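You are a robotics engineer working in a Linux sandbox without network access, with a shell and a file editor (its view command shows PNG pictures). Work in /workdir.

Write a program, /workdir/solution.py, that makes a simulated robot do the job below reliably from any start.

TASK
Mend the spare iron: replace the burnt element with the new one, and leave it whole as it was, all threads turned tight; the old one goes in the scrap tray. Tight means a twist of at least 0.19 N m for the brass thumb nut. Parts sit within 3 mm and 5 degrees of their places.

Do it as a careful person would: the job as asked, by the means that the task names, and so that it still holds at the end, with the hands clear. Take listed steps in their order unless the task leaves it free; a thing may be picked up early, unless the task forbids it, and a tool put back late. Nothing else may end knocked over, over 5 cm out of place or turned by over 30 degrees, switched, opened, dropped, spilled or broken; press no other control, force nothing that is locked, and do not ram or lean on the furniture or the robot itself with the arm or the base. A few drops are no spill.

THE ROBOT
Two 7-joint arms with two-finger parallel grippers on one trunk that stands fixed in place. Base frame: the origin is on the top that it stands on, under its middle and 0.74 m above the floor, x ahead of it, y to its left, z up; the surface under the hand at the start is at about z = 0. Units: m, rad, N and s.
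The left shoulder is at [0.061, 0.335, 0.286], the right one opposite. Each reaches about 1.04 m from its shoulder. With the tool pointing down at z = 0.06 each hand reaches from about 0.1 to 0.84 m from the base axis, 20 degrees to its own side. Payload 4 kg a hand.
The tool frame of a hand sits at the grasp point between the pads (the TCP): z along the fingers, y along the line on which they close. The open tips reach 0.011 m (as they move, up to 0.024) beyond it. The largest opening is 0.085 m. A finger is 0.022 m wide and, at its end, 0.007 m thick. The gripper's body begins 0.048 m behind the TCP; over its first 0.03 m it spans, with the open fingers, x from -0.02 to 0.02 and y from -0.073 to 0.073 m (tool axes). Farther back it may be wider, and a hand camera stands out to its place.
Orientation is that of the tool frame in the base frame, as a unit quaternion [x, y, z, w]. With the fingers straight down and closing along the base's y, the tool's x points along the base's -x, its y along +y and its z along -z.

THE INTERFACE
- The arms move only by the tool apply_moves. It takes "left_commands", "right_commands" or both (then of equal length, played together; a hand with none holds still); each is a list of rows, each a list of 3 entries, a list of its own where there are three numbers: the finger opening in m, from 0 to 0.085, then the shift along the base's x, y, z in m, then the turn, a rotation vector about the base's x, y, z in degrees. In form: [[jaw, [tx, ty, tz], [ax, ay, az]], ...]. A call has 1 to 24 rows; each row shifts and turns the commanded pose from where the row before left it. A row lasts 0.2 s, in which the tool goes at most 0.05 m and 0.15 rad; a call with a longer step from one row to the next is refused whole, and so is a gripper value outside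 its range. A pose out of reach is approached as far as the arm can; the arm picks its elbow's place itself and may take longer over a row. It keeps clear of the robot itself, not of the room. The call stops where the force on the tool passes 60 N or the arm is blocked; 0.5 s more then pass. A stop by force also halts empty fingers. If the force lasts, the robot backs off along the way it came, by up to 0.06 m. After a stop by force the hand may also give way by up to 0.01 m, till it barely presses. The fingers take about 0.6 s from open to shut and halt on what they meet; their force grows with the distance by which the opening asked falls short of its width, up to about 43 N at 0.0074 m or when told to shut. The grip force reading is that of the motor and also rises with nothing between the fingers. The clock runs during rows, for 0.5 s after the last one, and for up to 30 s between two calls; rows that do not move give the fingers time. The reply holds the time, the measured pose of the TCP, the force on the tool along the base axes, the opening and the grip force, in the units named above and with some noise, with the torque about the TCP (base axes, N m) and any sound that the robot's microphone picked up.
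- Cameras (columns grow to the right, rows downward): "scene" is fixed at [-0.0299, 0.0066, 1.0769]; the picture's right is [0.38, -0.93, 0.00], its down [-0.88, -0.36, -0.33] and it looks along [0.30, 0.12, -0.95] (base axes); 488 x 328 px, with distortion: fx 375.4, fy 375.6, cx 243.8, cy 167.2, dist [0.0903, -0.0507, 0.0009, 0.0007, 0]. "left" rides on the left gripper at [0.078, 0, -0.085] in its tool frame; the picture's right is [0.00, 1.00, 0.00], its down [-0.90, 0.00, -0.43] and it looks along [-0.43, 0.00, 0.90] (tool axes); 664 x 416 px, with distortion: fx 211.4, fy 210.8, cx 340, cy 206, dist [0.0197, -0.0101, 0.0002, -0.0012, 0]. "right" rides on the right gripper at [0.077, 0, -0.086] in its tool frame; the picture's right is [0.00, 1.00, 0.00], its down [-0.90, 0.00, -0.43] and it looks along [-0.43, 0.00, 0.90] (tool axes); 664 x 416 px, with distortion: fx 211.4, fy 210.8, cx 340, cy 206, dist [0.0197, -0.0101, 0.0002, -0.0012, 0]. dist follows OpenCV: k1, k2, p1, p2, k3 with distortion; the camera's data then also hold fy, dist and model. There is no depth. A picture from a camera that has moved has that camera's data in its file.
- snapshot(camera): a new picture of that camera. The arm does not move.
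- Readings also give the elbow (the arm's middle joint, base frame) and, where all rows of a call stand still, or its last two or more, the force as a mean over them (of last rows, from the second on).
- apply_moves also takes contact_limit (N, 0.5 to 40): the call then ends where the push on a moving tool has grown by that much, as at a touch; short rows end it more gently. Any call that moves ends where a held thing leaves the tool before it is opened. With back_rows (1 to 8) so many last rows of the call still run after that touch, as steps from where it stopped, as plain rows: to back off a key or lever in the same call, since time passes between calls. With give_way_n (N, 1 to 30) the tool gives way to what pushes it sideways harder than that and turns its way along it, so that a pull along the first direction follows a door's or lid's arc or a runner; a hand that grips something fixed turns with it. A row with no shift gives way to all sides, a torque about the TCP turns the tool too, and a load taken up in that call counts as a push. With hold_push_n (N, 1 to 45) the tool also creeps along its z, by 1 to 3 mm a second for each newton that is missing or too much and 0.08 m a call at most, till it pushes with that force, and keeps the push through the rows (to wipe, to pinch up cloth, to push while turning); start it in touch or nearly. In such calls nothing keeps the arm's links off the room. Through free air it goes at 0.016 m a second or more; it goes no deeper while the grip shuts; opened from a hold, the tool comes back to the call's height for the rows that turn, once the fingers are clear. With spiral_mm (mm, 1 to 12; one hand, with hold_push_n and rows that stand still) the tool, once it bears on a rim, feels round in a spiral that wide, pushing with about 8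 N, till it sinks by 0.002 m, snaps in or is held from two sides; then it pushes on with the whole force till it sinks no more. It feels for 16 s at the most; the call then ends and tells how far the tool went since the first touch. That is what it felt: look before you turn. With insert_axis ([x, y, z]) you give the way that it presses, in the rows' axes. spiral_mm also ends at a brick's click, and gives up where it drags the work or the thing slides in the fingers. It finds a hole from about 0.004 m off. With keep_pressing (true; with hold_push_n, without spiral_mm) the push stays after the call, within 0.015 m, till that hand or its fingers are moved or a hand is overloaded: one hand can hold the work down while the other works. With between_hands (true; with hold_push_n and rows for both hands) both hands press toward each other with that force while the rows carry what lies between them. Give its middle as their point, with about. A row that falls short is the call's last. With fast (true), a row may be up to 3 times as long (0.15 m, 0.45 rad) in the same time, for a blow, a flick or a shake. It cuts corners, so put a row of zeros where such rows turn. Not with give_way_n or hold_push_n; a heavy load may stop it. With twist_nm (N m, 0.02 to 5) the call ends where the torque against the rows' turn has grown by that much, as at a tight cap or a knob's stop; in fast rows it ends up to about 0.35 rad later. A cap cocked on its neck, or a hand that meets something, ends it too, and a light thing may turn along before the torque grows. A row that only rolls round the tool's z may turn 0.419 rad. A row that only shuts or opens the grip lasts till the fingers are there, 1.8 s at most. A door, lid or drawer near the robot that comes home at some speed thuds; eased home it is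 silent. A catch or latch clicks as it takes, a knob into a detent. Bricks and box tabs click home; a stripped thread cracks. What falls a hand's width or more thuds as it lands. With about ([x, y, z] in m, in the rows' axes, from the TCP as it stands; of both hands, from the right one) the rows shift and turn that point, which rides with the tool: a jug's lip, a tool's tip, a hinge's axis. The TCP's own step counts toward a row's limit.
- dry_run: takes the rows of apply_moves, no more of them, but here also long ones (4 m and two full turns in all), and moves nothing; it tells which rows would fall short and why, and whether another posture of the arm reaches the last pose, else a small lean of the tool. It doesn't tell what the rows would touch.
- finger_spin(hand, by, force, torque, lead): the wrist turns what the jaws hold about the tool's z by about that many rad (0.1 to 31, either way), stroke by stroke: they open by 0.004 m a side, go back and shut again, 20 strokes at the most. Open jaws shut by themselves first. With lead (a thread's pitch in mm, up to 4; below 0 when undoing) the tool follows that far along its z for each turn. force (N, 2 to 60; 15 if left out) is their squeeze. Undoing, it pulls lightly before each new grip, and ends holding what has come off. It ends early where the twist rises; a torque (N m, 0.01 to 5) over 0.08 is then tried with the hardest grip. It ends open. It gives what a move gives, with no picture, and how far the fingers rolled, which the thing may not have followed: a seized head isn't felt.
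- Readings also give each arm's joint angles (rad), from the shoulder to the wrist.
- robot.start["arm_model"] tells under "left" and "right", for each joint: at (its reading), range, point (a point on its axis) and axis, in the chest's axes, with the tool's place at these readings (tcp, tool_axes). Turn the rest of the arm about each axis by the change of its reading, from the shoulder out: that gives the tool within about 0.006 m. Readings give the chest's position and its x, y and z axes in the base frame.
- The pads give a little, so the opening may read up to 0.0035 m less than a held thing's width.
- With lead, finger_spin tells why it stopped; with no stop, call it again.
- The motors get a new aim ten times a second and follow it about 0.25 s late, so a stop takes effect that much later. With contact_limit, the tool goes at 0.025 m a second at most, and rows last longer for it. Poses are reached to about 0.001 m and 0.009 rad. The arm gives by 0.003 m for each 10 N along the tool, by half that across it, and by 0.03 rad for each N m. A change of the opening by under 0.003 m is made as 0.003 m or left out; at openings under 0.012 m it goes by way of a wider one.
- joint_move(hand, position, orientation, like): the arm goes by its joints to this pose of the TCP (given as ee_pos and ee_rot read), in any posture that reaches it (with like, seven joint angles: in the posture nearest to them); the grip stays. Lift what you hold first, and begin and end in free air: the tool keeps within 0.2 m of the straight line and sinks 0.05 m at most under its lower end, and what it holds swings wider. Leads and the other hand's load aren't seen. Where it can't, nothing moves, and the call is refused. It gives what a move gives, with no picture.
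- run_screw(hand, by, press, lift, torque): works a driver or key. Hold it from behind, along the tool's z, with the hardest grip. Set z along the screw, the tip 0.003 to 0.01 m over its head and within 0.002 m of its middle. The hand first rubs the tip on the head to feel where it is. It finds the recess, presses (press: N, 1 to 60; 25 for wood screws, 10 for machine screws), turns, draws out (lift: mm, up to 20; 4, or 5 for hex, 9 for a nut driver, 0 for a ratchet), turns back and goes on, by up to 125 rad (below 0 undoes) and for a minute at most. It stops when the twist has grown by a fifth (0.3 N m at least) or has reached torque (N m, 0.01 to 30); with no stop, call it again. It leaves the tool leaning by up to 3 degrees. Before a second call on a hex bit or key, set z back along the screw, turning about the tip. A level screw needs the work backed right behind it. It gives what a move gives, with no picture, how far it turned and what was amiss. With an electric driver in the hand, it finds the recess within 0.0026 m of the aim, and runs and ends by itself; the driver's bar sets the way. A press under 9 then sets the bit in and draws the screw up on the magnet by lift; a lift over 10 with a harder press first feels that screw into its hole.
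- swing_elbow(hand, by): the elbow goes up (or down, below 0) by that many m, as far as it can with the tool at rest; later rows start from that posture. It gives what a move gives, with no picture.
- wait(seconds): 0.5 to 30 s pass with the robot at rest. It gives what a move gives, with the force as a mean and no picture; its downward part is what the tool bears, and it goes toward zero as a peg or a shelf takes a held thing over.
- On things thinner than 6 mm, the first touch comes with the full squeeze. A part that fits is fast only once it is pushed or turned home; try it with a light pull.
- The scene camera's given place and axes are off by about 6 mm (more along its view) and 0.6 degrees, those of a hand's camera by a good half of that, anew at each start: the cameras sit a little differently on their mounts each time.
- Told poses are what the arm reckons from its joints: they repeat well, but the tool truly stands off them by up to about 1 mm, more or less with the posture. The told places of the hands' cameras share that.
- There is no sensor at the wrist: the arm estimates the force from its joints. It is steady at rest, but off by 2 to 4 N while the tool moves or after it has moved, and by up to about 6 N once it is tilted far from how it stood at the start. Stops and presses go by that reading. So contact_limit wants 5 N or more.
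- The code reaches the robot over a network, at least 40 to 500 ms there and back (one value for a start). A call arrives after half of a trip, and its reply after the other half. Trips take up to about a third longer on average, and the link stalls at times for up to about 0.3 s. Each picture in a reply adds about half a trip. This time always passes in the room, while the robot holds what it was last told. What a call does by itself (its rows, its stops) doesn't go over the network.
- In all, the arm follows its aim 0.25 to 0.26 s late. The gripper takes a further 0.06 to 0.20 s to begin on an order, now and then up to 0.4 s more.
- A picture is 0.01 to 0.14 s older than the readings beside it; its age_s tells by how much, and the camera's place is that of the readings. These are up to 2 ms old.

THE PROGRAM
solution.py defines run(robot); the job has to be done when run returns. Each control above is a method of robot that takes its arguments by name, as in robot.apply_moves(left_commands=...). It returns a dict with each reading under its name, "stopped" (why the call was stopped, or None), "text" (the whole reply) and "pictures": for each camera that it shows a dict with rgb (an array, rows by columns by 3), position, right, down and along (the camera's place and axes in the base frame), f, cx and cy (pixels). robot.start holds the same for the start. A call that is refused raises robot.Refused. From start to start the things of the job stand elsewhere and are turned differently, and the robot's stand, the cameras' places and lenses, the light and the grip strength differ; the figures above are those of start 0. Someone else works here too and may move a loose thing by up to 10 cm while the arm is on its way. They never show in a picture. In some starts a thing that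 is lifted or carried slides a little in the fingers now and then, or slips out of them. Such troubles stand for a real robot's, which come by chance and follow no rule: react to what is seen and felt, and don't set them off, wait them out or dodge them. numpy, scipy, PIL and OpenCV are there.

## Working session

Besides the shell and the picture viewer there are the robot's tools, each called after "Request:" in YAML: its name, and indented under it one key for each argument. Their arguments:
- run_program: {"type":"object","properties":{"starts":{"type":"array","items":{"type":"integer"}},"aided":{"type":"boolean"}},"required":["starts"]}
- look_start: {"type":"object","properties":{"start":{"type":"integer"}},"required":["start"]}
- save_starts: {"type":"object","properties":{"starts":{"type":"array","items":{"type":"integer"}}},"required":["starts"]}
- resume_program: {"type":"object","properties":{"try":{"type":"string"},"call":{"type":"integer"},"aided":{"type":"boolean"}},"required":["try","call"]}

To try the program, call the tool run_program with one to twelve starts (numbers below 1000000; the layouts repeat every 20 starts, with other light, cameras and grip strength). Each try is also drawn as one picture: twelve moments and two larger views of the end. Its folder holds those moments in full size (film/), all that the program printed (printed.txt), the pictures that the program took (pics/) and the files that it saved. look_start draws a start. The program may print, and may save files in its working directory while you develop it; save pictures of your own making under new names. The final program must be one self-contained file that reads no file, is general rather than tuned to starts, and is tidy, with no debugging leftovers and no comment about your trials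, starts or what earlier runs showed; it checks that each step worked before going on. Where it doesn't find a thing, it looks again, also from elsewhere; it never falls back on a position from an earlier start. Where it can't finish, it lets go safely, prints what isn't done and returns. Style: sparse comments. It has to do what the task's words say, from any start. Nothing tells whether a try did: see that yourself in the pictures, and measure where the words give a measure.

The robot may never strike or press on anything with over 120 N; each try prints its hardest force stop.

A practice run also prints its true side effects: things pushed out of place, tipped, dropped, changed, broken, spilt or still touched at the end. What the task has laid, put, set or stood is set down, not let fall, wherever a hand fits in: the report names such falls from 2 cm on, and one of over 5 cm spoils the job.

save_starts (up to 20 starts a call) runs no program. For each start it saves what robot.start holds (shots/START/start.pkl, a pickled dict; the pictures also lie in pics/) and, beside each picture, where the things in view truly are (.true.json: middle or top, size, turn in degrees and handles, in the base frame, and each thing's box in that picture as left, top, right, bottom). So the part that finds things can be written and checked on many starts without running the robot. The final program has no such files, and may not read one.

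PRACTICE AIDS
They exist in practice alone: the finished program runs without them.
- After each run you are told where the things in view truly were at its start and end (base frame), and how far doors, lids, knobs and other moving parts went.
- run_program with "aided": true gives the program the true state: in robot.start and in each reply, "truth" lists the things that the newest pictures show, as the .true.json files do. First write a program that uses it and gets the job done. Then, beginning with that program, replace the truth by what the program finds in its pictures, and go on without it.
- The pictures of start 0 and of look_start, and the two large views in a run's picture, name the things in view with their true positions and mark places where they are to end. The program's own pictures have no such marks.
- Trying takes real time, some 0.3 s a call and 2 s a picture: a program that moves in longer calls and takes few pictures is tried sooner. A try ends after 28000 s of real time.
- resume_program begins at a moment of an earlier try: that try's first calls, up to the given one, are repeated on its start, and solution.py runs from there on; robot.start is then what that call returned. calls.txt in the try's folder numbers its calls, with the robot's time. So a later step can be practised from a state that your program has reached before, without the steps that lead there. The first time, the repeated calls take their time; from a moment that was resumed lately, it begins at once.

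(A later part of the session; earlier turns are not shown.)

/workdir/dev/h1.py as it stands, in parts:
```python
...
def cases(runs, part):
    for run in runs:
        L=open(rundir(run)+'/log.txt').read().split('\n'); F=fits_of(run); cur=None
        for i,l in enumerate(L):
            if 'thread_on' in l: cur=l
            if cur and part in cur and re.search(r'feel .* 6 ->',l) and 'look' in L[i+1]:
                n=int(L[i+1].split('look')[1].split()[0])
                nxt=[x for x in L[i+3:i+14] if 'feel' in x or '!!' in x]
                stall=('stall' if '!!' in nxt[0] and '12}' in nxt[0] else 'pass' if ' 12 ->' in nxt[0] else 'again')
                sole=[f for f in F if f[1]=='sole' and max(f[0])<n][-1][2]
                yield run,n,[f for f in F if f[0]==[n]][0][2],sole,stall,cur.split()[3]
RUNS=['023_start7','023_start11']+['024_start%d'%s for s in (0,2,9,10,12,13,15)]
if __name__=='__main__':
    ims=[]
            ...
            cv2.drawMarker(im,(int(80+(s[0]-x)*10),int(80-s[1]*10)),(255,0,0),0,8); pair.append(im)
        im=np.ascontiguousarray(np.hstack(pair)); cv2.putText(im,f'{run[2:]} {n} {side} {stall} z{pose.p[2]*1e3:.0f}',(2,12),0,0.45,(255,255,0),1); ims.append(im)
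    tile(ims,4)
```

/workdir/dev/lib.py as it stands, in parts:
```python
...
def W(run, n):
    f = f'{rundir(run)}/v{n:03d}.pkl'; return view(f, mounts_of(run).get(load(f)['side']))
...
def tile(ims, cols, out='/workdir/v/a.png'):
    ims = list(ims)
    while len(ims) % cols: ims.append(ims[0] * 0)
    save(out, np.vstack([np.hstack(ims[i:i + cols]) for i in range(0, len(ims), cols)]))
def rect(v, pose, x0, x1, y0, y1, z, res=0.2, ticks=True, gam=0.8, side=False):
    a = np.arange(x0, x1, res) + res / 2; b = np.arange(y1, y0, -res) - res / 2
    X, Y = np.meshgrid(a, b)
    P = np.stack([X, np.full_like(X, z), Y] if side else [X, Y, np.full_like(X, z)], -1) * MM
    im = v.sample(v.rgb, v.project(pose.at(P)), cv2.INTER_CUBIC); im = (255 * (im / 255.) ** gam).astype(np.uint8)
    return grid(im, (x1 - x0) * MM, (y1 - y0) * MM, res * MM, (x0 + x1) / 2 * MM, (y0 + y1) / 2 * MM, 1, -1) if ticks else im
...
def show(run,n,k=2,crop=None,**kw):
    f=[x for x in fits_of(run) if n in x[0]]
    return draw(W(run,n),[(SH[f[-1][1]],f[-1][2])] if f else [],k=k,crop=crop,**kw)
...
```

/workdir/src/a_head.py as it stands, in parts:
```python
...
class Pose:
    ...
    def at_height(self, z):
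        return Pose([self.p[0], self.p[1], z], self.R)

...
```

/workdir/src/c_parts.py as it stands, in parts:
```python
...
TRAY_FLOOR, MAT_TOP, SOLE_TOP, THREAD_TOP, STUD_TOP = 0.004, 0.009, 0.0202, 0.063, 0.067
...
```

View /workdir/v/a.png

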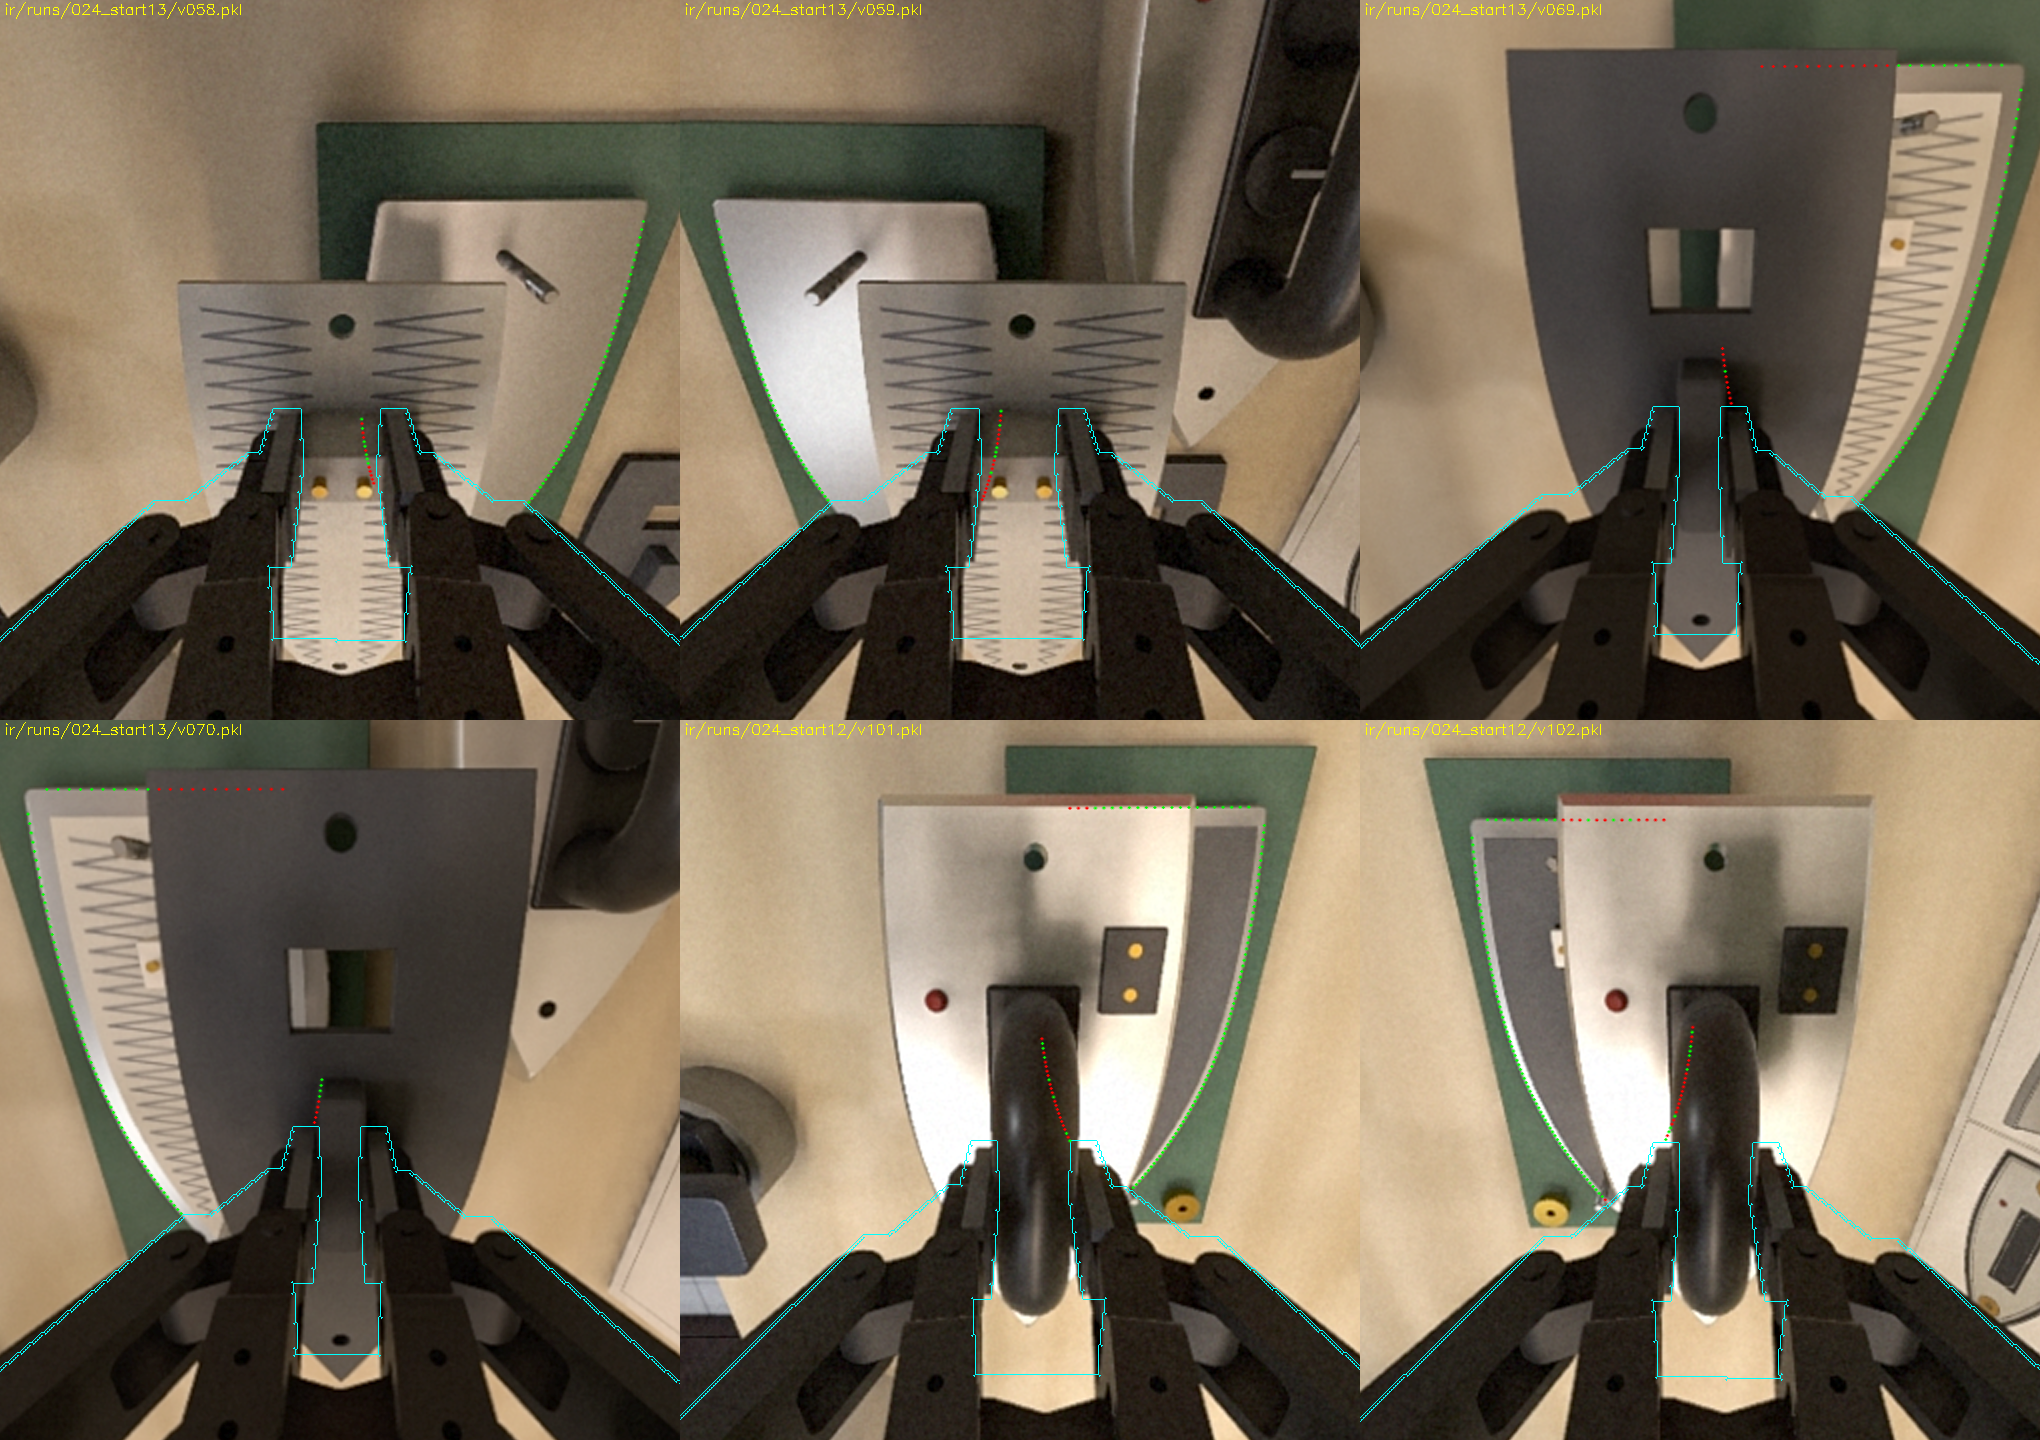

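```bash
cd /workdir && cat > dev/h2.py <<'E'
exec(open('/workdir/dev/h1.py').read().split("if __name__")[0])
ims=[]
for part in ('cover','element'):
  for run,n,pose,sole,stall,side in cases(RUNS,part):
    v=W(run,n); pair=[]
    for x in (0,181):
        top=sole.at_height(STUD_TOP)
        im=rect(v,top,x-8,x+8,-8,8,0,0.1,False,0.7)
        cv2.drawMarker(im,(80,80),(255,0,0),0,8); pair.append(im)
    im=np.ascontiguousarray(np.hstack(pair)); cv2.putText(im,f'{run[2:]} {n} {side} {stall} z{pose.p[2]*1e3:.0f}',(2,12),0,0.45,(255,255,0),1); ims.append(im)
tile(ims,4)
E
python dev/h2.py; awk '/===== 7/,/===== 8/' runs/024_start12/log.txt | grep -vE "route|plan|take|lift|put_aside|set_down|release|free_" | sed -E 's/stopped in (row [0-9]+).*/\1/' | cut -c1-150 | sed -n '1,48p'
```

```text
 265  442.4  ===== 7 fit the pressure plate
 268  447.7    go (425.0 -53.6 85.5 y-89.70 t0.00) err (-0.1 -0.1 -0.6 a0.2) F [-2.  2.  0.]
 269  447.7    look 67 right (424.9 -53.7 84.9 y-89.60 t0.11) w 0.0341 F [-1.7  1.5  0.1]
 269  447.7    settle [v67] pressure plate (425.1 32.2 -0.1 y-90.11 t0.00) d [2.2 0.6 0.5] [-0.   -0.   -0.41] met 0.97 vis 0.82
 270  450.9    feel right (425.0 -55.8 36.0 y-90.11 t0.00) -> 0.0000
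 271  450.9    look 68 right (425.0 -55.4 35.5 y-90.16 t0.11) w 0.0341 F [-3.1  1.9 -1.1]
 271  450.9    settle [v68] pressure plate (425.7 32.2 0.0 y-90.09 t0.03) d [-0.   0.5  0.1] [0.   0.03 0.02] met 0.96 vis 0.64
 273  453.5    feel right (425.0 -55.7 50.9 y-90.12 t0.02) 20 -> 0.0000
 275  454.9    look 69 right (425.2 -55.7 75.7 y-90.08 t0.16) w 0.0127 F [-1.1  0.6 -4.8]
 275  454.9    settle [v69] pressure plate (426.3 32.3 40.7 y-90.25 t0.44) d [-0.1  1.   1.3] [ 0.    0.61 -0.17] met 0.97 vis 0.57
 275  454.9  sight_iron right
 277  458.1    go (213.8 83.1 120.6 y-89.89 t0.61) err (0.4 -0.6 -0.1 a0.3) F [ 1.  0. -5.]
 278  458.1    look 70 right (214.2 82.5 120.5 y-90.00 t0.32) w 0.0127 F [ 1.2  0.5 -4.6]
 279  459.6    go (343.8 82.9 120.6 y-89.89 t0.61) err (0.4 -0.3 -0.4 a0.2) F [-2. -1. -4.]
 280  459.6    look 71 right (344.2 82.6 120.2 y-90.00 t0.41) w 0.0127 F [-2.2 -0.7 -4.1]
 281  460.6    go (278.8 83.0 120.6 y-89.89 t0.61) err (0.1 -0.1 0.7 a0.4) F [-1.  1. -4.]
 281  460.6    settle [v70 v71] sole (279.6 171.2 20.3 y-89.99 t0.04) d [-0.5 -0.1  0.1] [ 0.01 -0.04  0.07] met 1.00 vis 0.42
 281  460.6  thread_on right pressure plate
 282  460.6    look 72 right (278.9 82.9 121.3 y-90.08 t0.58) w 0.0127 F [-1.2  1.3 -4. ]
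 282  460.6    settle [v72] pressure plate (280.3 169.8 85.3 y-90.29 t0.36) d [ 0.8  0.1 -0.6] [-0.   -0.28 -0.04] met 0.78 vis 0.55
 283  461.8    go (278.8 84.2 108.8 y-89.78 t0.33) err (0.1 -0.2 -0.1 a0.3) F [-3.  1. -3.]
 284  461.8    look 73 right (278.9 84.0 108.7 y-90.00 t0.57) w 0.0127 F [-2.6  1.3 -2.8]
 284  461.8    settle [v73] pressure plate (279.7 171.0 72.8 y-89.71 t0.76) d [-0.1 -0.4  0.3] [ 0.01 -0.51  0.5 ] met 0.72 vis 0.55
 285  462.8    go (278.4 83.8 104.7 y-90.28 t0.18) err (0.4 0.0 0.1 a0.3) F [-2.  1. -4.]
 286  463.9    feel right (278.4 83.8 93.7 y-90.28 t0.18) 6 -> 0.0000
 287  463.9    look 74 right (279.1 83.7 93.5 y-90.16 t0.34) w 0.0127 F [ 0.9  1.5 -2.5]
 287  463.9    settle [v74] pressure plate (279.8 171.6 60.2 y-90.67 t0.34) d [-0.4 -0.2  1.3] [-0.   -0.31 -0.79] met 0.72 vis 0.55
 288  465.5    !! apply_moves {'contact_limit': 12} row 4
 290  468.1    !! apply_moves {'contact_limit': 12} row 6
 292  470.5    !! apply_moves {'contact_limit': 12} row 6
 294  472.6    !! apply_moves {'contact_limit': 12} row 4
 294  472.6  feel right (279.8 83.2 55.1 y-89.48 t0.49) 12 -> 0.0156
 294  472.6  TROUBLE the pressure plate does not go down
 297  477.4        go (424.8 -56.8 72.9 y-89.48 t0.49) err (-0.4 -0.1 -0.6 a0.5) F [-1. -0. -4.]
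 298  477.4        look 75 right (424.4 -56.9 72.3 y-89.03 t0.65) w 0.0127 F [-1.3 -0.5 -4.2]
 298  477.4        settle [v75] pressure plate (424.8 29.5 28.4 y-89.39 t5.38) d [  1.7   1.2 -11.2] [-0.   -5.54  0.14] met 0.95 vis 0.55
 299  478.4        go (423.3 -58.9 72.6 y-89.63 t6.03) err (-0.8 -0.1 0.4 a0.2) F [-0.  1. -6.]
 300  480.9        feel right (423.3 -58.9 34.6 y-89.63 t6.03) -> 0.0000
 303  483.0        look 76 right (423.8 -59.1 84.9 y-89.60 t6.32) w 0.0264 F [-1.6 -0.4 -4. ]
 303  483.0        settle [v76] pressure plate (423.9 31.3 -0.2 y-89.86 t0.01) d [-0.1 -0.7 -0.2] [0.   0.01 0.13] met 0.94 vis 0.78
 305  485.6  find_iron 
 308  490.2    look 77 right (279.4 68.6 200.1 y-179.66 t0.16) w 0.0853 F [-1.1 -1.6 -0.1]
 308  490.2    settle [v77] sole (278.2 171.5 20.2 y-89.83 t0.00) d [-0.3 -1.3 -0. ] [-0.   -0.    0.16] met 0.97 vis 0.58
 311  496.0    go (424.1 -56.7 85.8 y-89.86 t0.00) err (0.1 -0.1 -0.5 a0.2) F [-1.  0. -0.]
 312  496.0    look 78 right (424.2 -56.8 85.3 y-89.68 t0.16) w 0.0344 F [-0.8  0.5 -0.1]
 312  496.0    settle [v78] pressure plate (423.8 31.3 0.0 y-89.90 t0.01) d [-0.  -0.1  0.2] [ 0.    0.01 -0.04] met 0.98 vis 0.82
 313  499.3    feel right (424.0 -56.7 36.0 y-89.90 t0.00) -> 0.0000
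 314  499.3    look 79 right (424.0 -56.8 35.8 y-89.68 t0.16) w 0.0344 F [-2.4  0.3 -1.5]Traceback (most recent call last):
  File "/workdir/dev/h2.py", line 4, in <module>
    for run,n,pose,sole,stall,side in cases(RUNS,part):
                                      ~~~~~^^^^^^^^^^^
  File "<string>", line 11, in cases
IndexError: list index out of range
```

View /workdir/v/a.png

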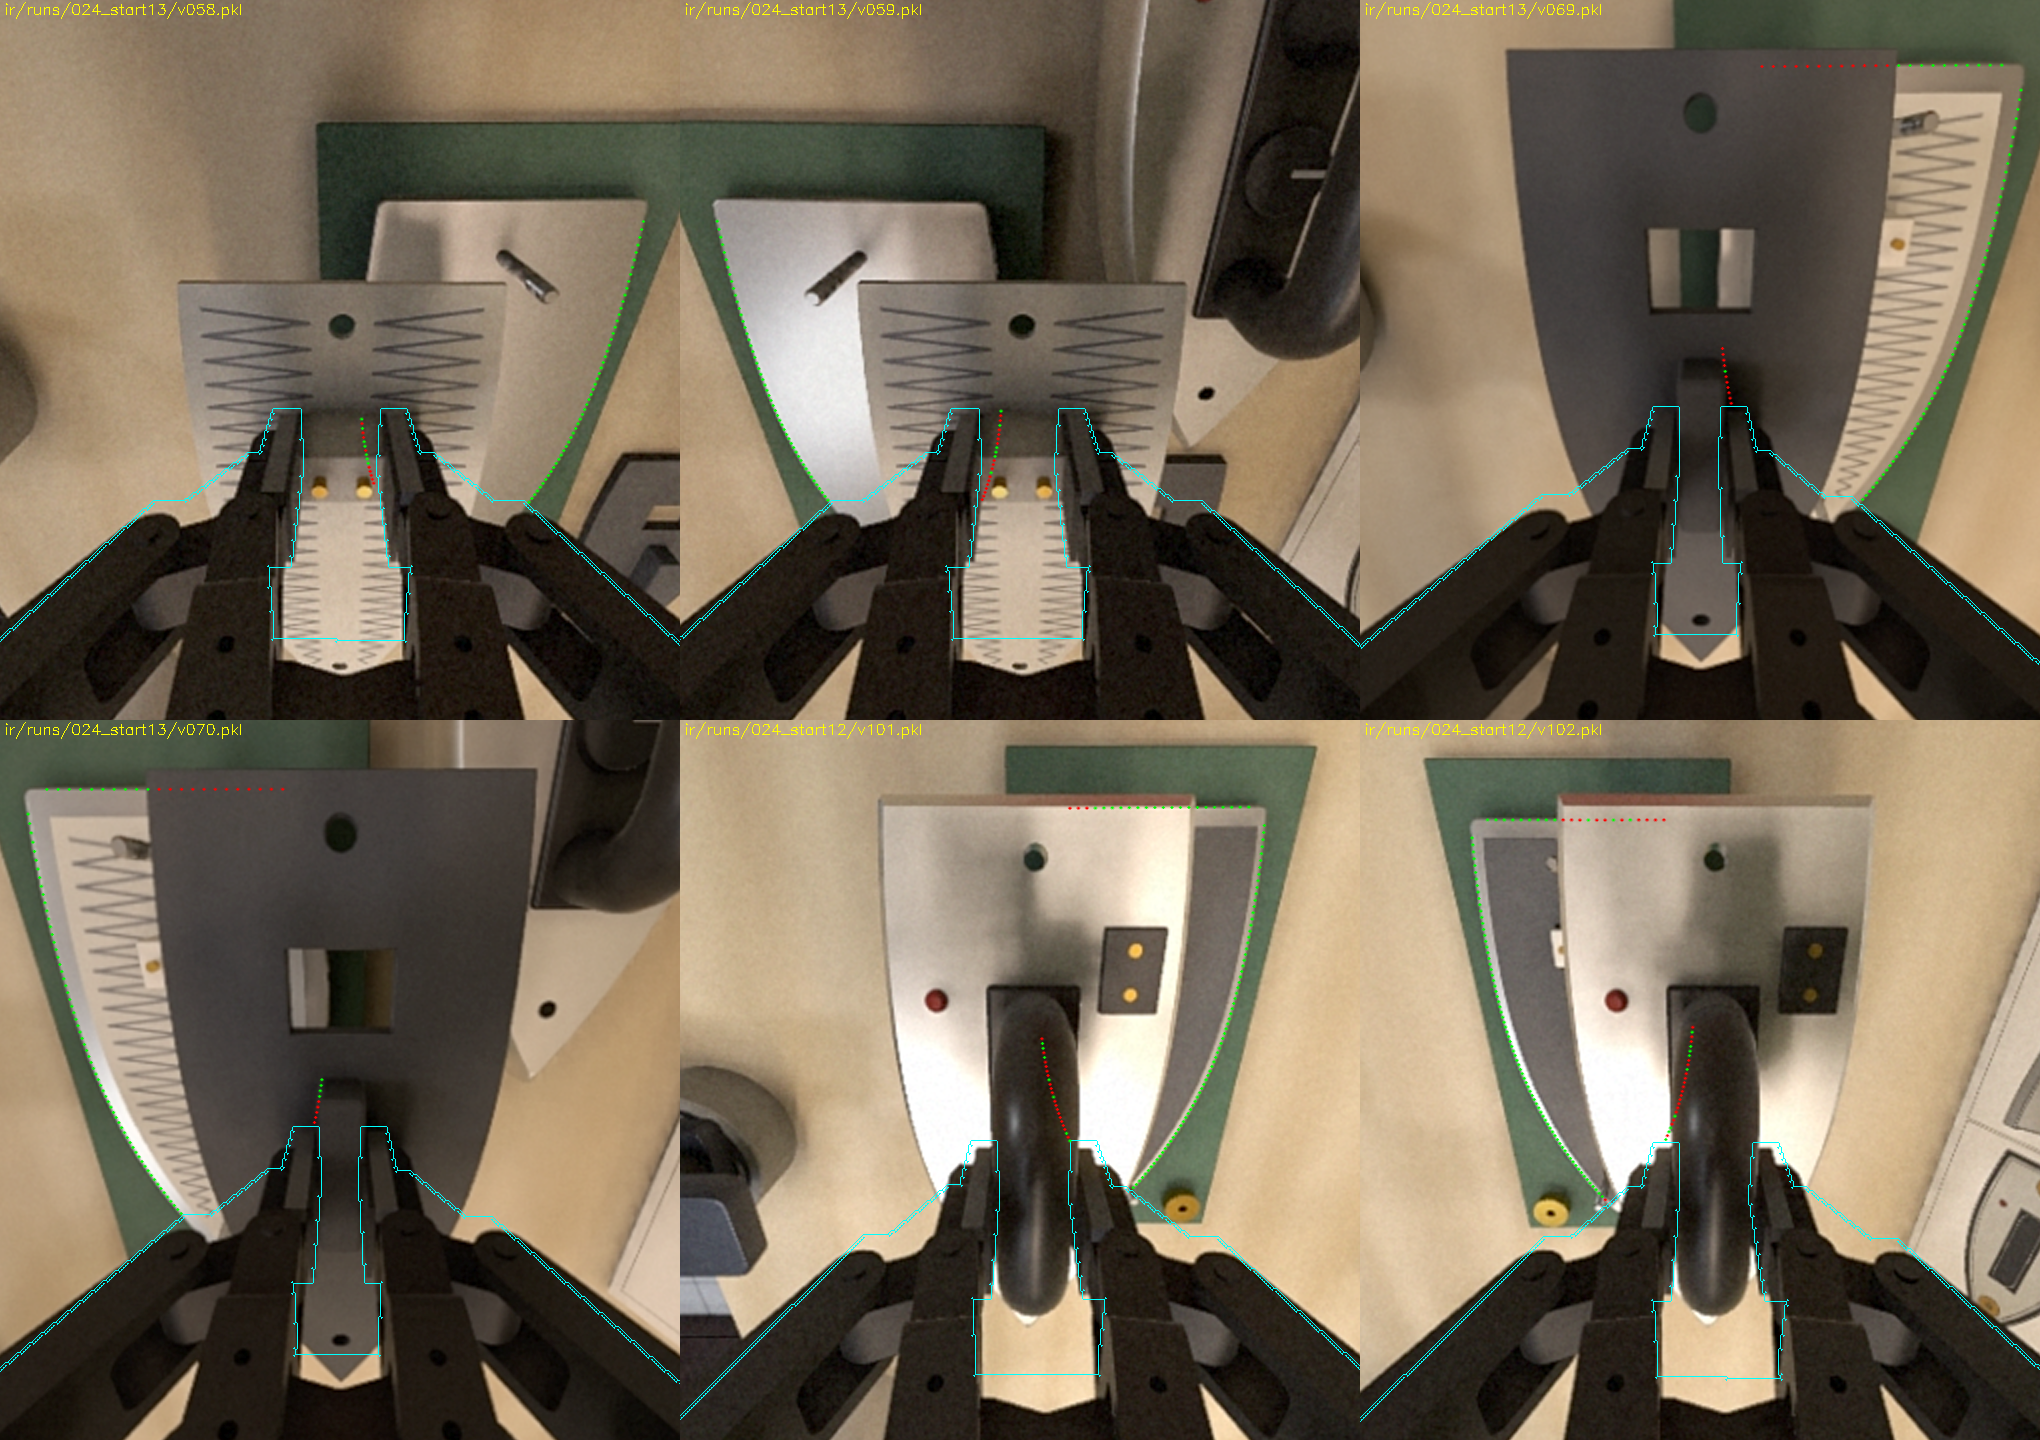

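```bash
cd /workdir && sed -i "s/if 'feel' in x or '!!' in x\]/if 'feel' in x or '!!' in x]+['']/" dev/h1.py && python dev/h2.py && cp v/a.png v/b.png && python - <<'E'
exec(open('/workdir/dev/lib.py').read())
tile([show('024_start12',n,2,(200,20,480,380),gam=0.7) for n in (73,74,96)],3)
E
```

```text
(no output)
```

View /workdir/v/b.png

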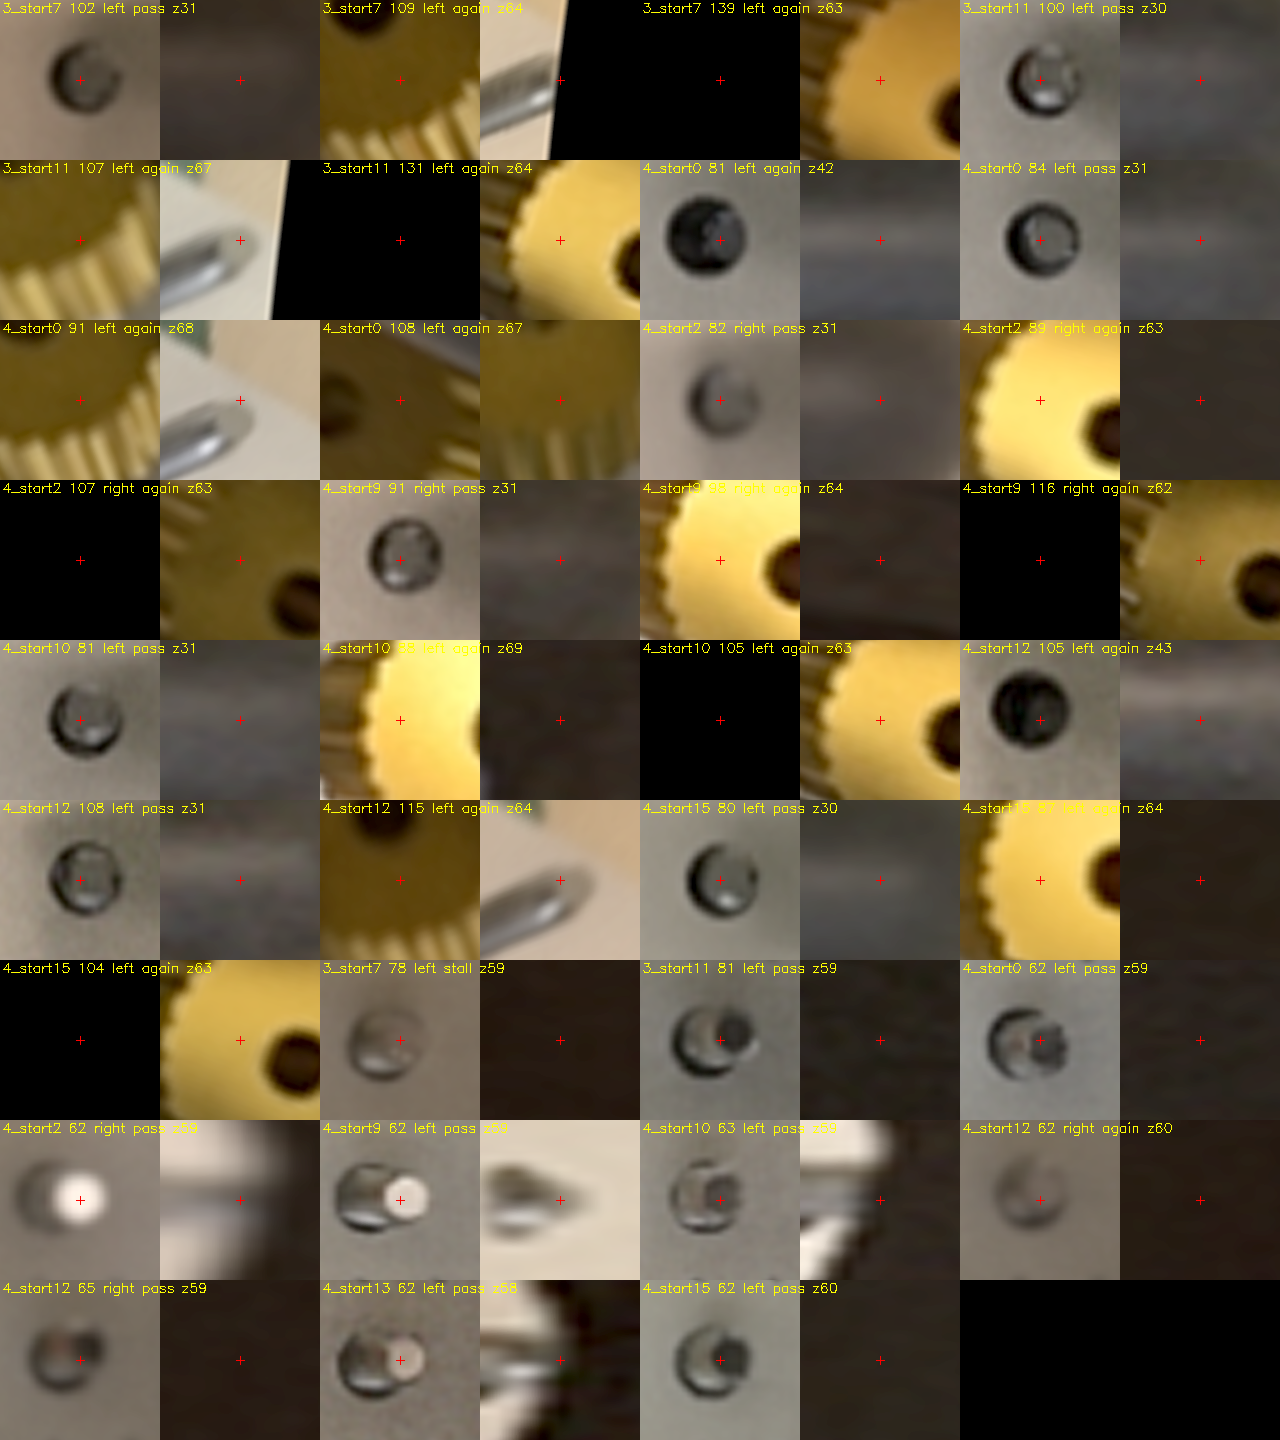

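View /workdir/v/a.png

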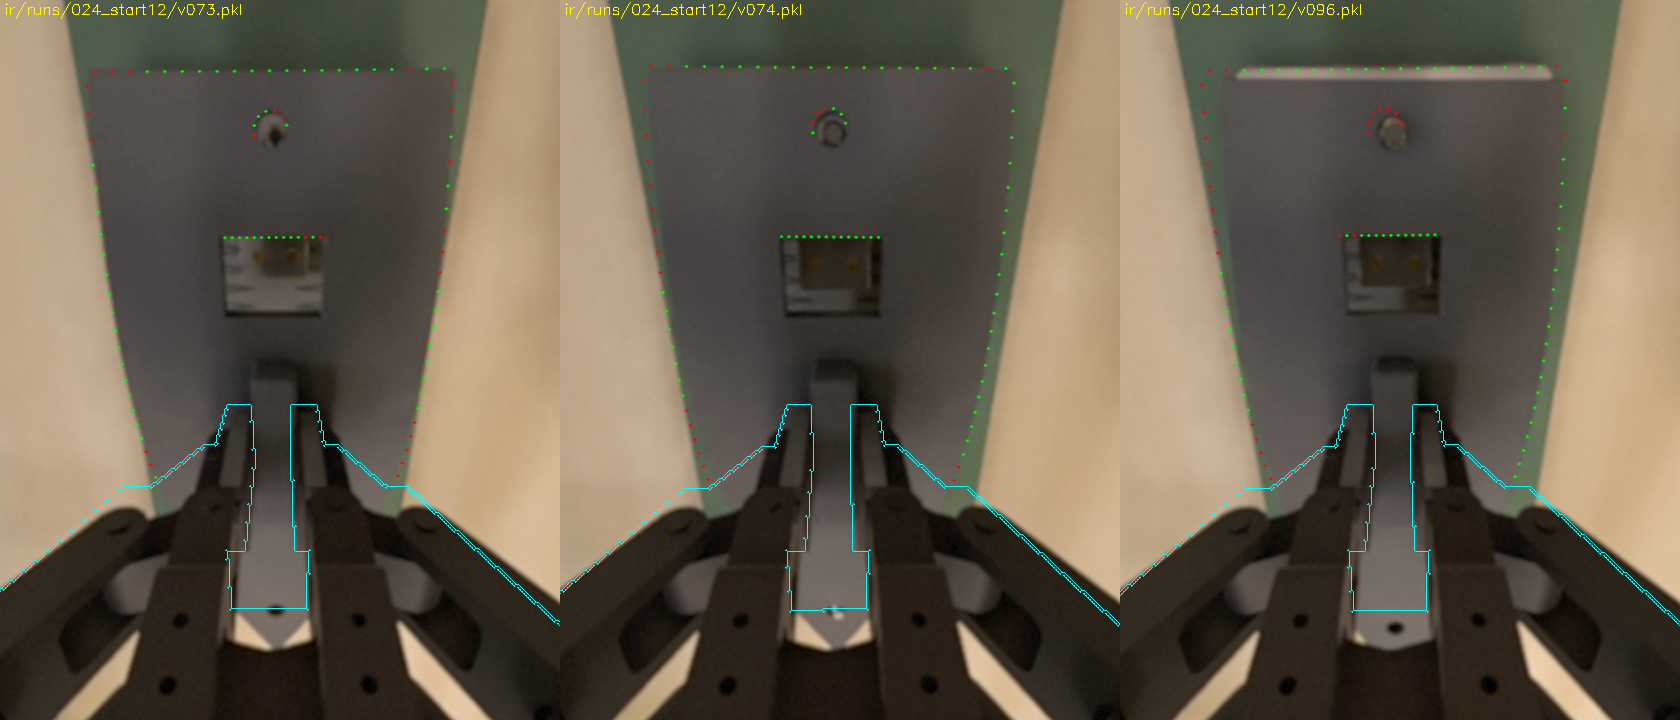

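```bash
cd /workdir && f(){ sed -E 's/stopped in (row [0-9]+) \([a-z]+ hand\):/\1/' | cut -c1-170; }; echo START12; awk '/===== 10/,/===== 99/' runs/024_start12/log.txt | f | head -14; echo START14; awk '/===== 1 /,/===== 99/' runs/024_start14/log.txt | f | grep -vE "spin|weigh|look|  T " | awk '/lift right|lift left/{p=1} /===== 2/{p=0;print} p' | head -70
```

```text
START12
 493  771.5  ===== 10 screw the nose nut on tight
 496  777.2  go (279.1 -8.6 170.0 y10.72 t0.00) err (0.0 -0.1 0.0 a0.3) F [-1.  1. -1.]
 497  777.2  look 127 right (279.1 -8.7 170.0 y10.67 t0.26) w 0.0853 F [-1.2  1.  -1.3]
 497  777.2  settle [v127] cover (280.8 171.9 21.4 y-89.87 t0.03) d [ 0.5  1.3 -0.6] [-0.01 -0.03  0.25] met 0.56 vis 0.64
 497  777.2  settle [v127] cover (281.0 172.2 20.7 y-89.94 t0.45) d [ 0.2  1.6 -1.3] [-0.09 -0.44  0.18] met 0.59 vis 0.64
 497  777.2  TROUBLE the cover cannot be made out
 497  777.2  free_hands 
 498  778.2  find_iron 
 501  785.1    look 128 right (279.3 69.7 199.3 y-179.77 t0.11) w 0.0853 F [-1.   0.8 -1.5]
 501  785.1    settle [v128] cover (280.5 171.6 22.0 y-90.47 t0.00) d [0.8 1.  0. ] [-0.    0.   -0.35] met 0.72 vis 0.66
 504  793.1  go (279.0 -9.4 170.0 y10.66 t0.00) err (-0.1 0.7 0.0 a0.4) F [-1. -0. -1.]
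 505  793.1  look 129 right (278.9 -8.7 170.0 y10.55 t0.34) w 0.0853 F [-0.9 -0.1 -0.7]
 505  793.1  settle [v129] cover (280.5 171.6 21.6 y-89.90 t0.04) d [-0.  -0.  -0.4] [-0.02 -0.03  0.57] met 0.53 vis 0.64
 505  793.1  settle [v129] cover (280.6 172.1 20.7 y-89.91 t0.56) d [-0.5  0.2 -1.3] [-0.33 -0.46  0.56] met 0.57 vis 0.64
START14
  79  172.6  lift left
  80  174.1    feel left (280.5 123.1 111.7 y-88.14 t0.08) 20 -> 0.0000
  81  175.5    !! apply_moves {} row 4 the held thing left the tool; the commanded pose is now the measured one
  81  175.5  TROUBLE the heel nut slipped out of the fingers
  81  175.5  free_hands 
  81  175.5    give_up_load left
  83  178.2  find_iron 
  86  185.3    !! swing_elbow {'hand': 'left', 'by': 0.025272691298291683} 
  87  185.3    settle [v20] cover (280.2 122.1 22.0 y-89.85 t0.00) d [ 0.2 -0.2 -0. ] [ 0.   -0.    0.08] met 0.70 vis 0.66
  90  191.2  go (279.4 123.3 153.7 y96.72 t0.00) err (-0.0 0.0 -0.6 a0.3) F [ 0. -0.  1.]
  93  193.4  settle [v21 v22] heel nut (280.5 123.1 62.1 y-89.85 t0.00) d [ 0.2  1.  -1.6] [ 0.  0. -0.] met 0.86 vis 0.83
  94  194.9  go (280.5 123.1 112.1 y1.84 t0.00) err (-0.7 -0.3 -0.5 a0.3) F [0. 1. 0.]
  95  196.6  feel left (280.5 123.1 92.1 y1.84 t0.00) -> 0.0000
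  97  198.0  settle [v23] heel nut (280.4 123.3 63.0 y-89.85 t0.00) d [-0.1 -0.1  0.9] [-0.  0. -0.] met 0.82 vis 0.82
 102  209.8  settle [v24] heel nut (279.8 123.6 63.7 y-89.85 t0.00) d [-0.3 -0.6  0.7] [-0. -0. -0.] met 0.77 vis 0.82
 103  211.1  go (280.5 123.2 93.7 y1.82 t0.06) err (0.4 0.2 0.2 a0.2) F [-1.  0. -1.]
 108  222.5  settle [v25] heel nut (279.6 123.6 63.8 y-89.85 t0.00) d [-0.  -0.2  0.1] [-0. -0. -0.] met 0.79 vis 0.82
 113  233.9  settle [v26] heel nut (279.3 123.4 64.2 y-89.85 t0.00) d [ 0.2 -0.3  0.4] [-0.  0.  0.] met 0.83 vis 0.82
 118  245.1  settle [v27] heel nut (279.4 123.5 64.0 y-89.85 t0.00) d [-0.   0.1 -0.2] [-0.  0.  0.] met 0.86 vis 0.82
 123  255.8  settle [v28] heel nut (280.1 123.4 64.0 y-89.85 t0.00) d [0.  0.6 0. ] [-0.  0.  0.] met 0.83 vis 0.82
 128  266.5  settle [v29] heel nut (280.4 123.5 63.7 y-89.85 t0.00) d [-0.1  0.3 -0.3] [-0. -0.  0.] met 0.83 vis 0.81
 133  277.8  settle [v30] heel nut (280.4 123.6 63.6 y-89.85 t0.00) d [-0.  -0.  -0.1] [-0.  0.  0.] met 0.82 vis 0.81
 138  289.3  settle [v31] heel nut (280.5 123.6 63.2 y-89.85 t0.00) d [-0.1  0.1 -0.4] [ 0. -0. -0.] met 0.86 vis 0.82
 143  298.5  lift left
 144  300.0    feel left (280.8 122.8 111.7 y-88.10 t0.06) 20 -> 0.0000
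 146  301.5    settle [v32] heel nut (281.1 123.5 105.5 y-88.06 t0.09) d [ 0.   1.1 -0.9] [0.01 0.02 0.  ] met 0.83 vis 0.66
 146  301.5  put_aside left
 146  301.5    set_down left (330.8 -105.7 9.0 y180.00 t0.00)
 146  301.5      route left 0.181 2 of 3 rows 15 cost 0.000
 148  307.7      !! swing_elbow {'hand': 'left', 'by': 0.043790925983414275} 
 149  309.0      go (330.8 -104.6 79.9 y180.00 t0.02) err (0.3 -0.1 0.3 a0.3) F [1. 0. 0.]
 150  309.0      settle [v33] heel nut (331.5 -105.2 49.0 y179.77 t0.13) d [-0.4 -0.6 -0.2] [ 0.   -0.01 -0.  ] met 0.82 vis 0.66
 151  310.3      go (330.4 -105.3 77.2 y180.00 t0.02) err (0.4 -0.1 -0.1 a0.2) F [1. 1. 0.]
 152  312.9      feel left (330.4 -105.3 39.2 y180.00 t0.02) -> 0.0000
 152  312.9      release left heel nut
 155  315.4      settle [v34] heel nut (330.4 -105.9 9.0 y180.00 t0.00) d [0.4 0.1 0. ] [-0. -0. -0.] met 0.87 vis 0.84
 155  315.4  ===== 2 take the nose nut off
 214  432.5  lift left
 215  434.1    feel left (281.1 -58.3 109.4 y-105.20 t0.14) 20 -> 0.0000
 217  435.6    settle [v46] nose nut (282.3 -58.0 105.3 y-105.21 t0.12) d [0.  1.2 0.5] [-0.   -0.12 -0.  ] met 0.87 vis 0.65
 217  435.6  put_aside left
 217  435.6    set_down left (230.8 -106.0 9.0 y180.00 t0.00)
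 217  435.6      route left 0.114 0 of 1 rows 12 cost 0.000
 218  439.0      !! apply_moves {} row 12 the held thing left the tool; the commanded pose is now the measured one
 218  439.0  TROUBLE the nose nut slipped out of the fingers
 218  439.0  free_hands 
 218  439.0    give_up_load left
 220  441.6  find_iron 
 223  447.5    !! swing_elbow {'hand': 'left', 'by': 0.021704628467669296} 
 224  447.5    settle [v47] cover (280.8 122.3 22.0 y-89.66 t0.00) d [-0.2  0.7 -0. ] [-0.   -0.    0.19] met 0.77 vis 0.66
 227  454.8  go (283.0 -57.4 152.1 y79.93 t0.00) err (0.0 0.4 -1.0 a0.5) F [ 0. -1.  0.]
 230  457.1  settle [v48 v49] nose nut (274.2 -59.8 62.9 y-89.66 t0.00) d [ 2.3 -8.8  0.8] [ 0. -0. -0.] met 0.42 vis 0.84
 230  457.1  TROUBLE the nose nut is not on its stud
 230  457.1  free_hands 
 232  460.0  find_iron 
 236  469.1    settle [v50] cover (280.6 122.3 22.0 y-89.55 t0.00) d [-0.  -0.3 -0. ] [-0.   -0.    0.11] met 0.76 vis 0.66
 239  476.5  !! swing_elbow {'hand': 'left', 'by': 0.0207602515772225} 
 240  477.4  go (283.1 -57.4 152.1 y79.94 t0.00) err (0.4 0.5 -1.2 a0.3) F [ 1.  0. -0.]
 243  480.4  settle [v51 v52] nose nut (276.2 -59.2 60.7 y-89.55 t0.00) d [ 1.7 -6.9 -1.4] [-0.  0. -0.] met 0.42 vis 0.84
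 243  480.4  TROUBLE the nose nut is not on its stud
 243  480.4  ===== 99 take the hands away
```

```bash
cd /workdir && f(){ sed -E 's/stopped in (row [0-9]+) \([a-z]+ hand\):/\1/' | cut -c1-260; }; awk '/===== 10/,/===== 99/' runs/024_start10/log.txt | f | tail -42 | grep -v "  T "; grep -h "finger_spin" runs/024*/log.txt | cut -c90-330
```

```text
 437  883.6  look 111 left (277.5 -103.8 92.6 y-108.23 t0.26) w 0.0315 F [ 1.2 -0.1  1.7]
 437  883.6  settle [v111] nose nut (278.4 -102.6 61.9 y-18.42 t0.00) d [-0.3 -0.1 -0.6] [0. 0. 0.] met 0.83 vis 0.82
 439  890.2  spin -270 got -0.5 drift [ 0.1  0.3 -1.3] F [-1.  1.  1.] T [-0.04, -0.04, 0.01] w 0.024
 441  895.9  spin 270 got 0.4 drift [-0.2 -0.4  0.1] F [0. 0. 1.] T [-0.05, -0.14, -0.03] w 0.0315
 442  895.9  look 112 left (277.9 -104.2 92.7 y-107.82 t0.51) w 0.0315 F [0.1 0.3 1.4]
 442  895.9  settle [v112] nose nut (278.9 -102.7 60.9 y-18.42 t0.00) d [ 0.5  0.1 -0.9] [ 0. -0.  0.] met 0.85 vis 0.82
 443  897.6  go (278.0 -103.6 90.9 y-108.15 t0.21) err (0.1 -0.0 0.2 a0.3) F [1. 1. 2.]
 445  903.6  spin -270 got -0.2 drift [ 0.5  0.4 -1. ] F [3. 3. 3.] T [-0.28, 0.27, 0.11] w 0.024
 447  909.5  spin 270 got 0.0 drift [0.3 0.3 0.2] F [2. 1. 0.] T [-0.14, 0.43, -0.14] w 0.0315
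 448  909.5  look 113 left (278.1 -103.6 91.2 y-108.30 t0.16) w 0.0315 F [2.  1.3 0. ]
 448  909.5  settle [v113] nose nut (278.7 -102.9 60.3 y-18.42 t0.00) d [-0.1 -0.3 -0.6] [ 0. -0.  0.] met 0.84 vis 0.82
 450  916.1  spin -270 got -0.1 drift [-0.2  0.4 -1.1] F [-1.  2.  1.] T [-0.36, 0.04, -0.08] w 0.024
 452  922.4  spin 270 got 0.1 drift [-0.4  0.2  0.5] F [2. 0. 2.] T [-0.23, 0.44, -0.13] w 0.0315
 453  922.4  look 114 left (277.6 -103.7 91.5 y-108.23 t0.16) w 0.0315 F [2.1 0.  2.2]
 453  922.4  settle [v114] nose nut (278.8 -103.0 59.5 y-18.42 t0.00) d [ 0.1 -0.1 -0.8] [ 0. -0.  0.] met 0.84 vis 0.82
 454  924.1  go (278.0 -103.5 89.5 y-108.25 t0.18) err (0.0 0.1 0.7 a0.4) F [1. 1. 3.]
 456  930.2  spin -270 got 0.3 drift [ 0.3  0.5 -1.7] F [2. 1. 1.] T [0.23, 0.33, -0.05] w 0.024
 458  937.2  spin 270 got -0.2 drift [0.7 0.8 0.2] F [1. 2. 2.] T [-0.34, 0.21, 0.01] w 0.0315
 459  937.2  look 115 left (278.9 -103.0 89.8 y-108.30 t0.16) w 0.0315 F [1.3 1.5 1.5]
 459  937.2  settle [v115] nose nut (278.9 -102.3 59.0 y-18.42 t0.00) d [-0.1  0.7 -0.5] [ 0. -0.  0.] met 0.88 vis 0.82
 461  943.8  spin -270 got 0.4 drift [ 0.8 -0.3  1.6] F [0. 2. 3.] T [-0.39, 0.17, 0.06] w 0.0249
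 463  950.8  spin 270 got 0.1 drift [0.1 0.2 0.3] F [ 2.  1. -0.] T [0.04, 0.25, -0.09] w 0.0309
 464  950.8  look 116 left (278.0 -103.6 90.4 y-107.98 t0.26) w 0.0309 F [ 1.7  0.6 -0.2]
 464  950.8  settle [v116] nose nut (278.9 -103.0 58.5 y-18.42 t0.00) d [ 0.2 -0.7 -0.5] [ 0. -0.  0.] met 0.84 vis 0.82
 465  952.5  go (278.3 -103.3 88.5 y-108.18 t0.14) err (-0.2 -0.4 0.1 a0.3) F [1. 0. 0.]
 467  958.2  spin -270 got 0.4 drift [-0.2  0.5  0.6] F [-1.  4.  2.] T [-0.11, 0.16, 0.25] w 0.0249
 469  964.1  spin 270 got -0.2 drift [ 0.3 -1.2  0.3] F [ 1.  2. -0.] T [-0.37, 0.13, -0.13] w 0.0309
 470  964.1  look 117 left (278.2 -104.1 88.5 y-108.23 t0.26) w 0.0309 F [ 1.3  1.7 -0.4]
 470  964.1  settle [v117] nose nut (278.6 -103.2 58.4 y-18.42 t0.00) d [-0.2 -0.3 -0.2] [ 0. -0.  0.] met 0.84 vis 0.82
 472  968.9  spin -90 got -0.1 drift [ 0.5  0.9 -0.3] F [ 1.  0. -2.] T [0.11, -0.04, 0.1] w 0.0243
 474  983.2  !! finger_spin {'hand': 'left', 'by': 1.0, 'torque': 0.22, 'lead': 1} fingers rolled: 0.017 | strokes: 2 | stopped: the twist at the wrist rose to the torque asked for
 474  983.2  release left nose nut
 476  986.0  ===== 99 take the hands away
rs rolled: 0.0 | strokes: 2 | stopped: the twist at the wrist rose to the torque asked for
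rs rolled: 0.035 | strokes: 2 | stopped: the twist at the wrist rose to the torque asked for
s rolled: 0.017 | strokes: 2 | stopped: the twist at the wrist rose to the torque asked for
s rolled: 0.017 | strokes: 2 | stopped: the twist at the wrist rose to the torque asked for
rs rolled: 0.035 | strokes: 2 | stopped: the twist at the wrist rose to the torque asked for
s rolled: 0.0 | strokes: 2 | stopped: the twist at the wrist rose to the torque asked for
s rolled: 0.017 | strokes: 2 | stopped: the twist at the wrist rose to the torque asked for
s rolled: 0.035 | strokes: 2 | stopped: the twist at the wrist rose to the torque asked for
s rolled: 0.017 | strokes: 2 | stopped: the twist at the wrist rose to the torque asked for
s rolled: 0.995 | strokes: 1
s rolled: 0.017 | strokes: 2 | stopped: the twist at the wrist rose to the torque asked for
s rolled: 0.017 | strokes: 2 | stopped: the twist at the wrist rose to the torque asked for
```

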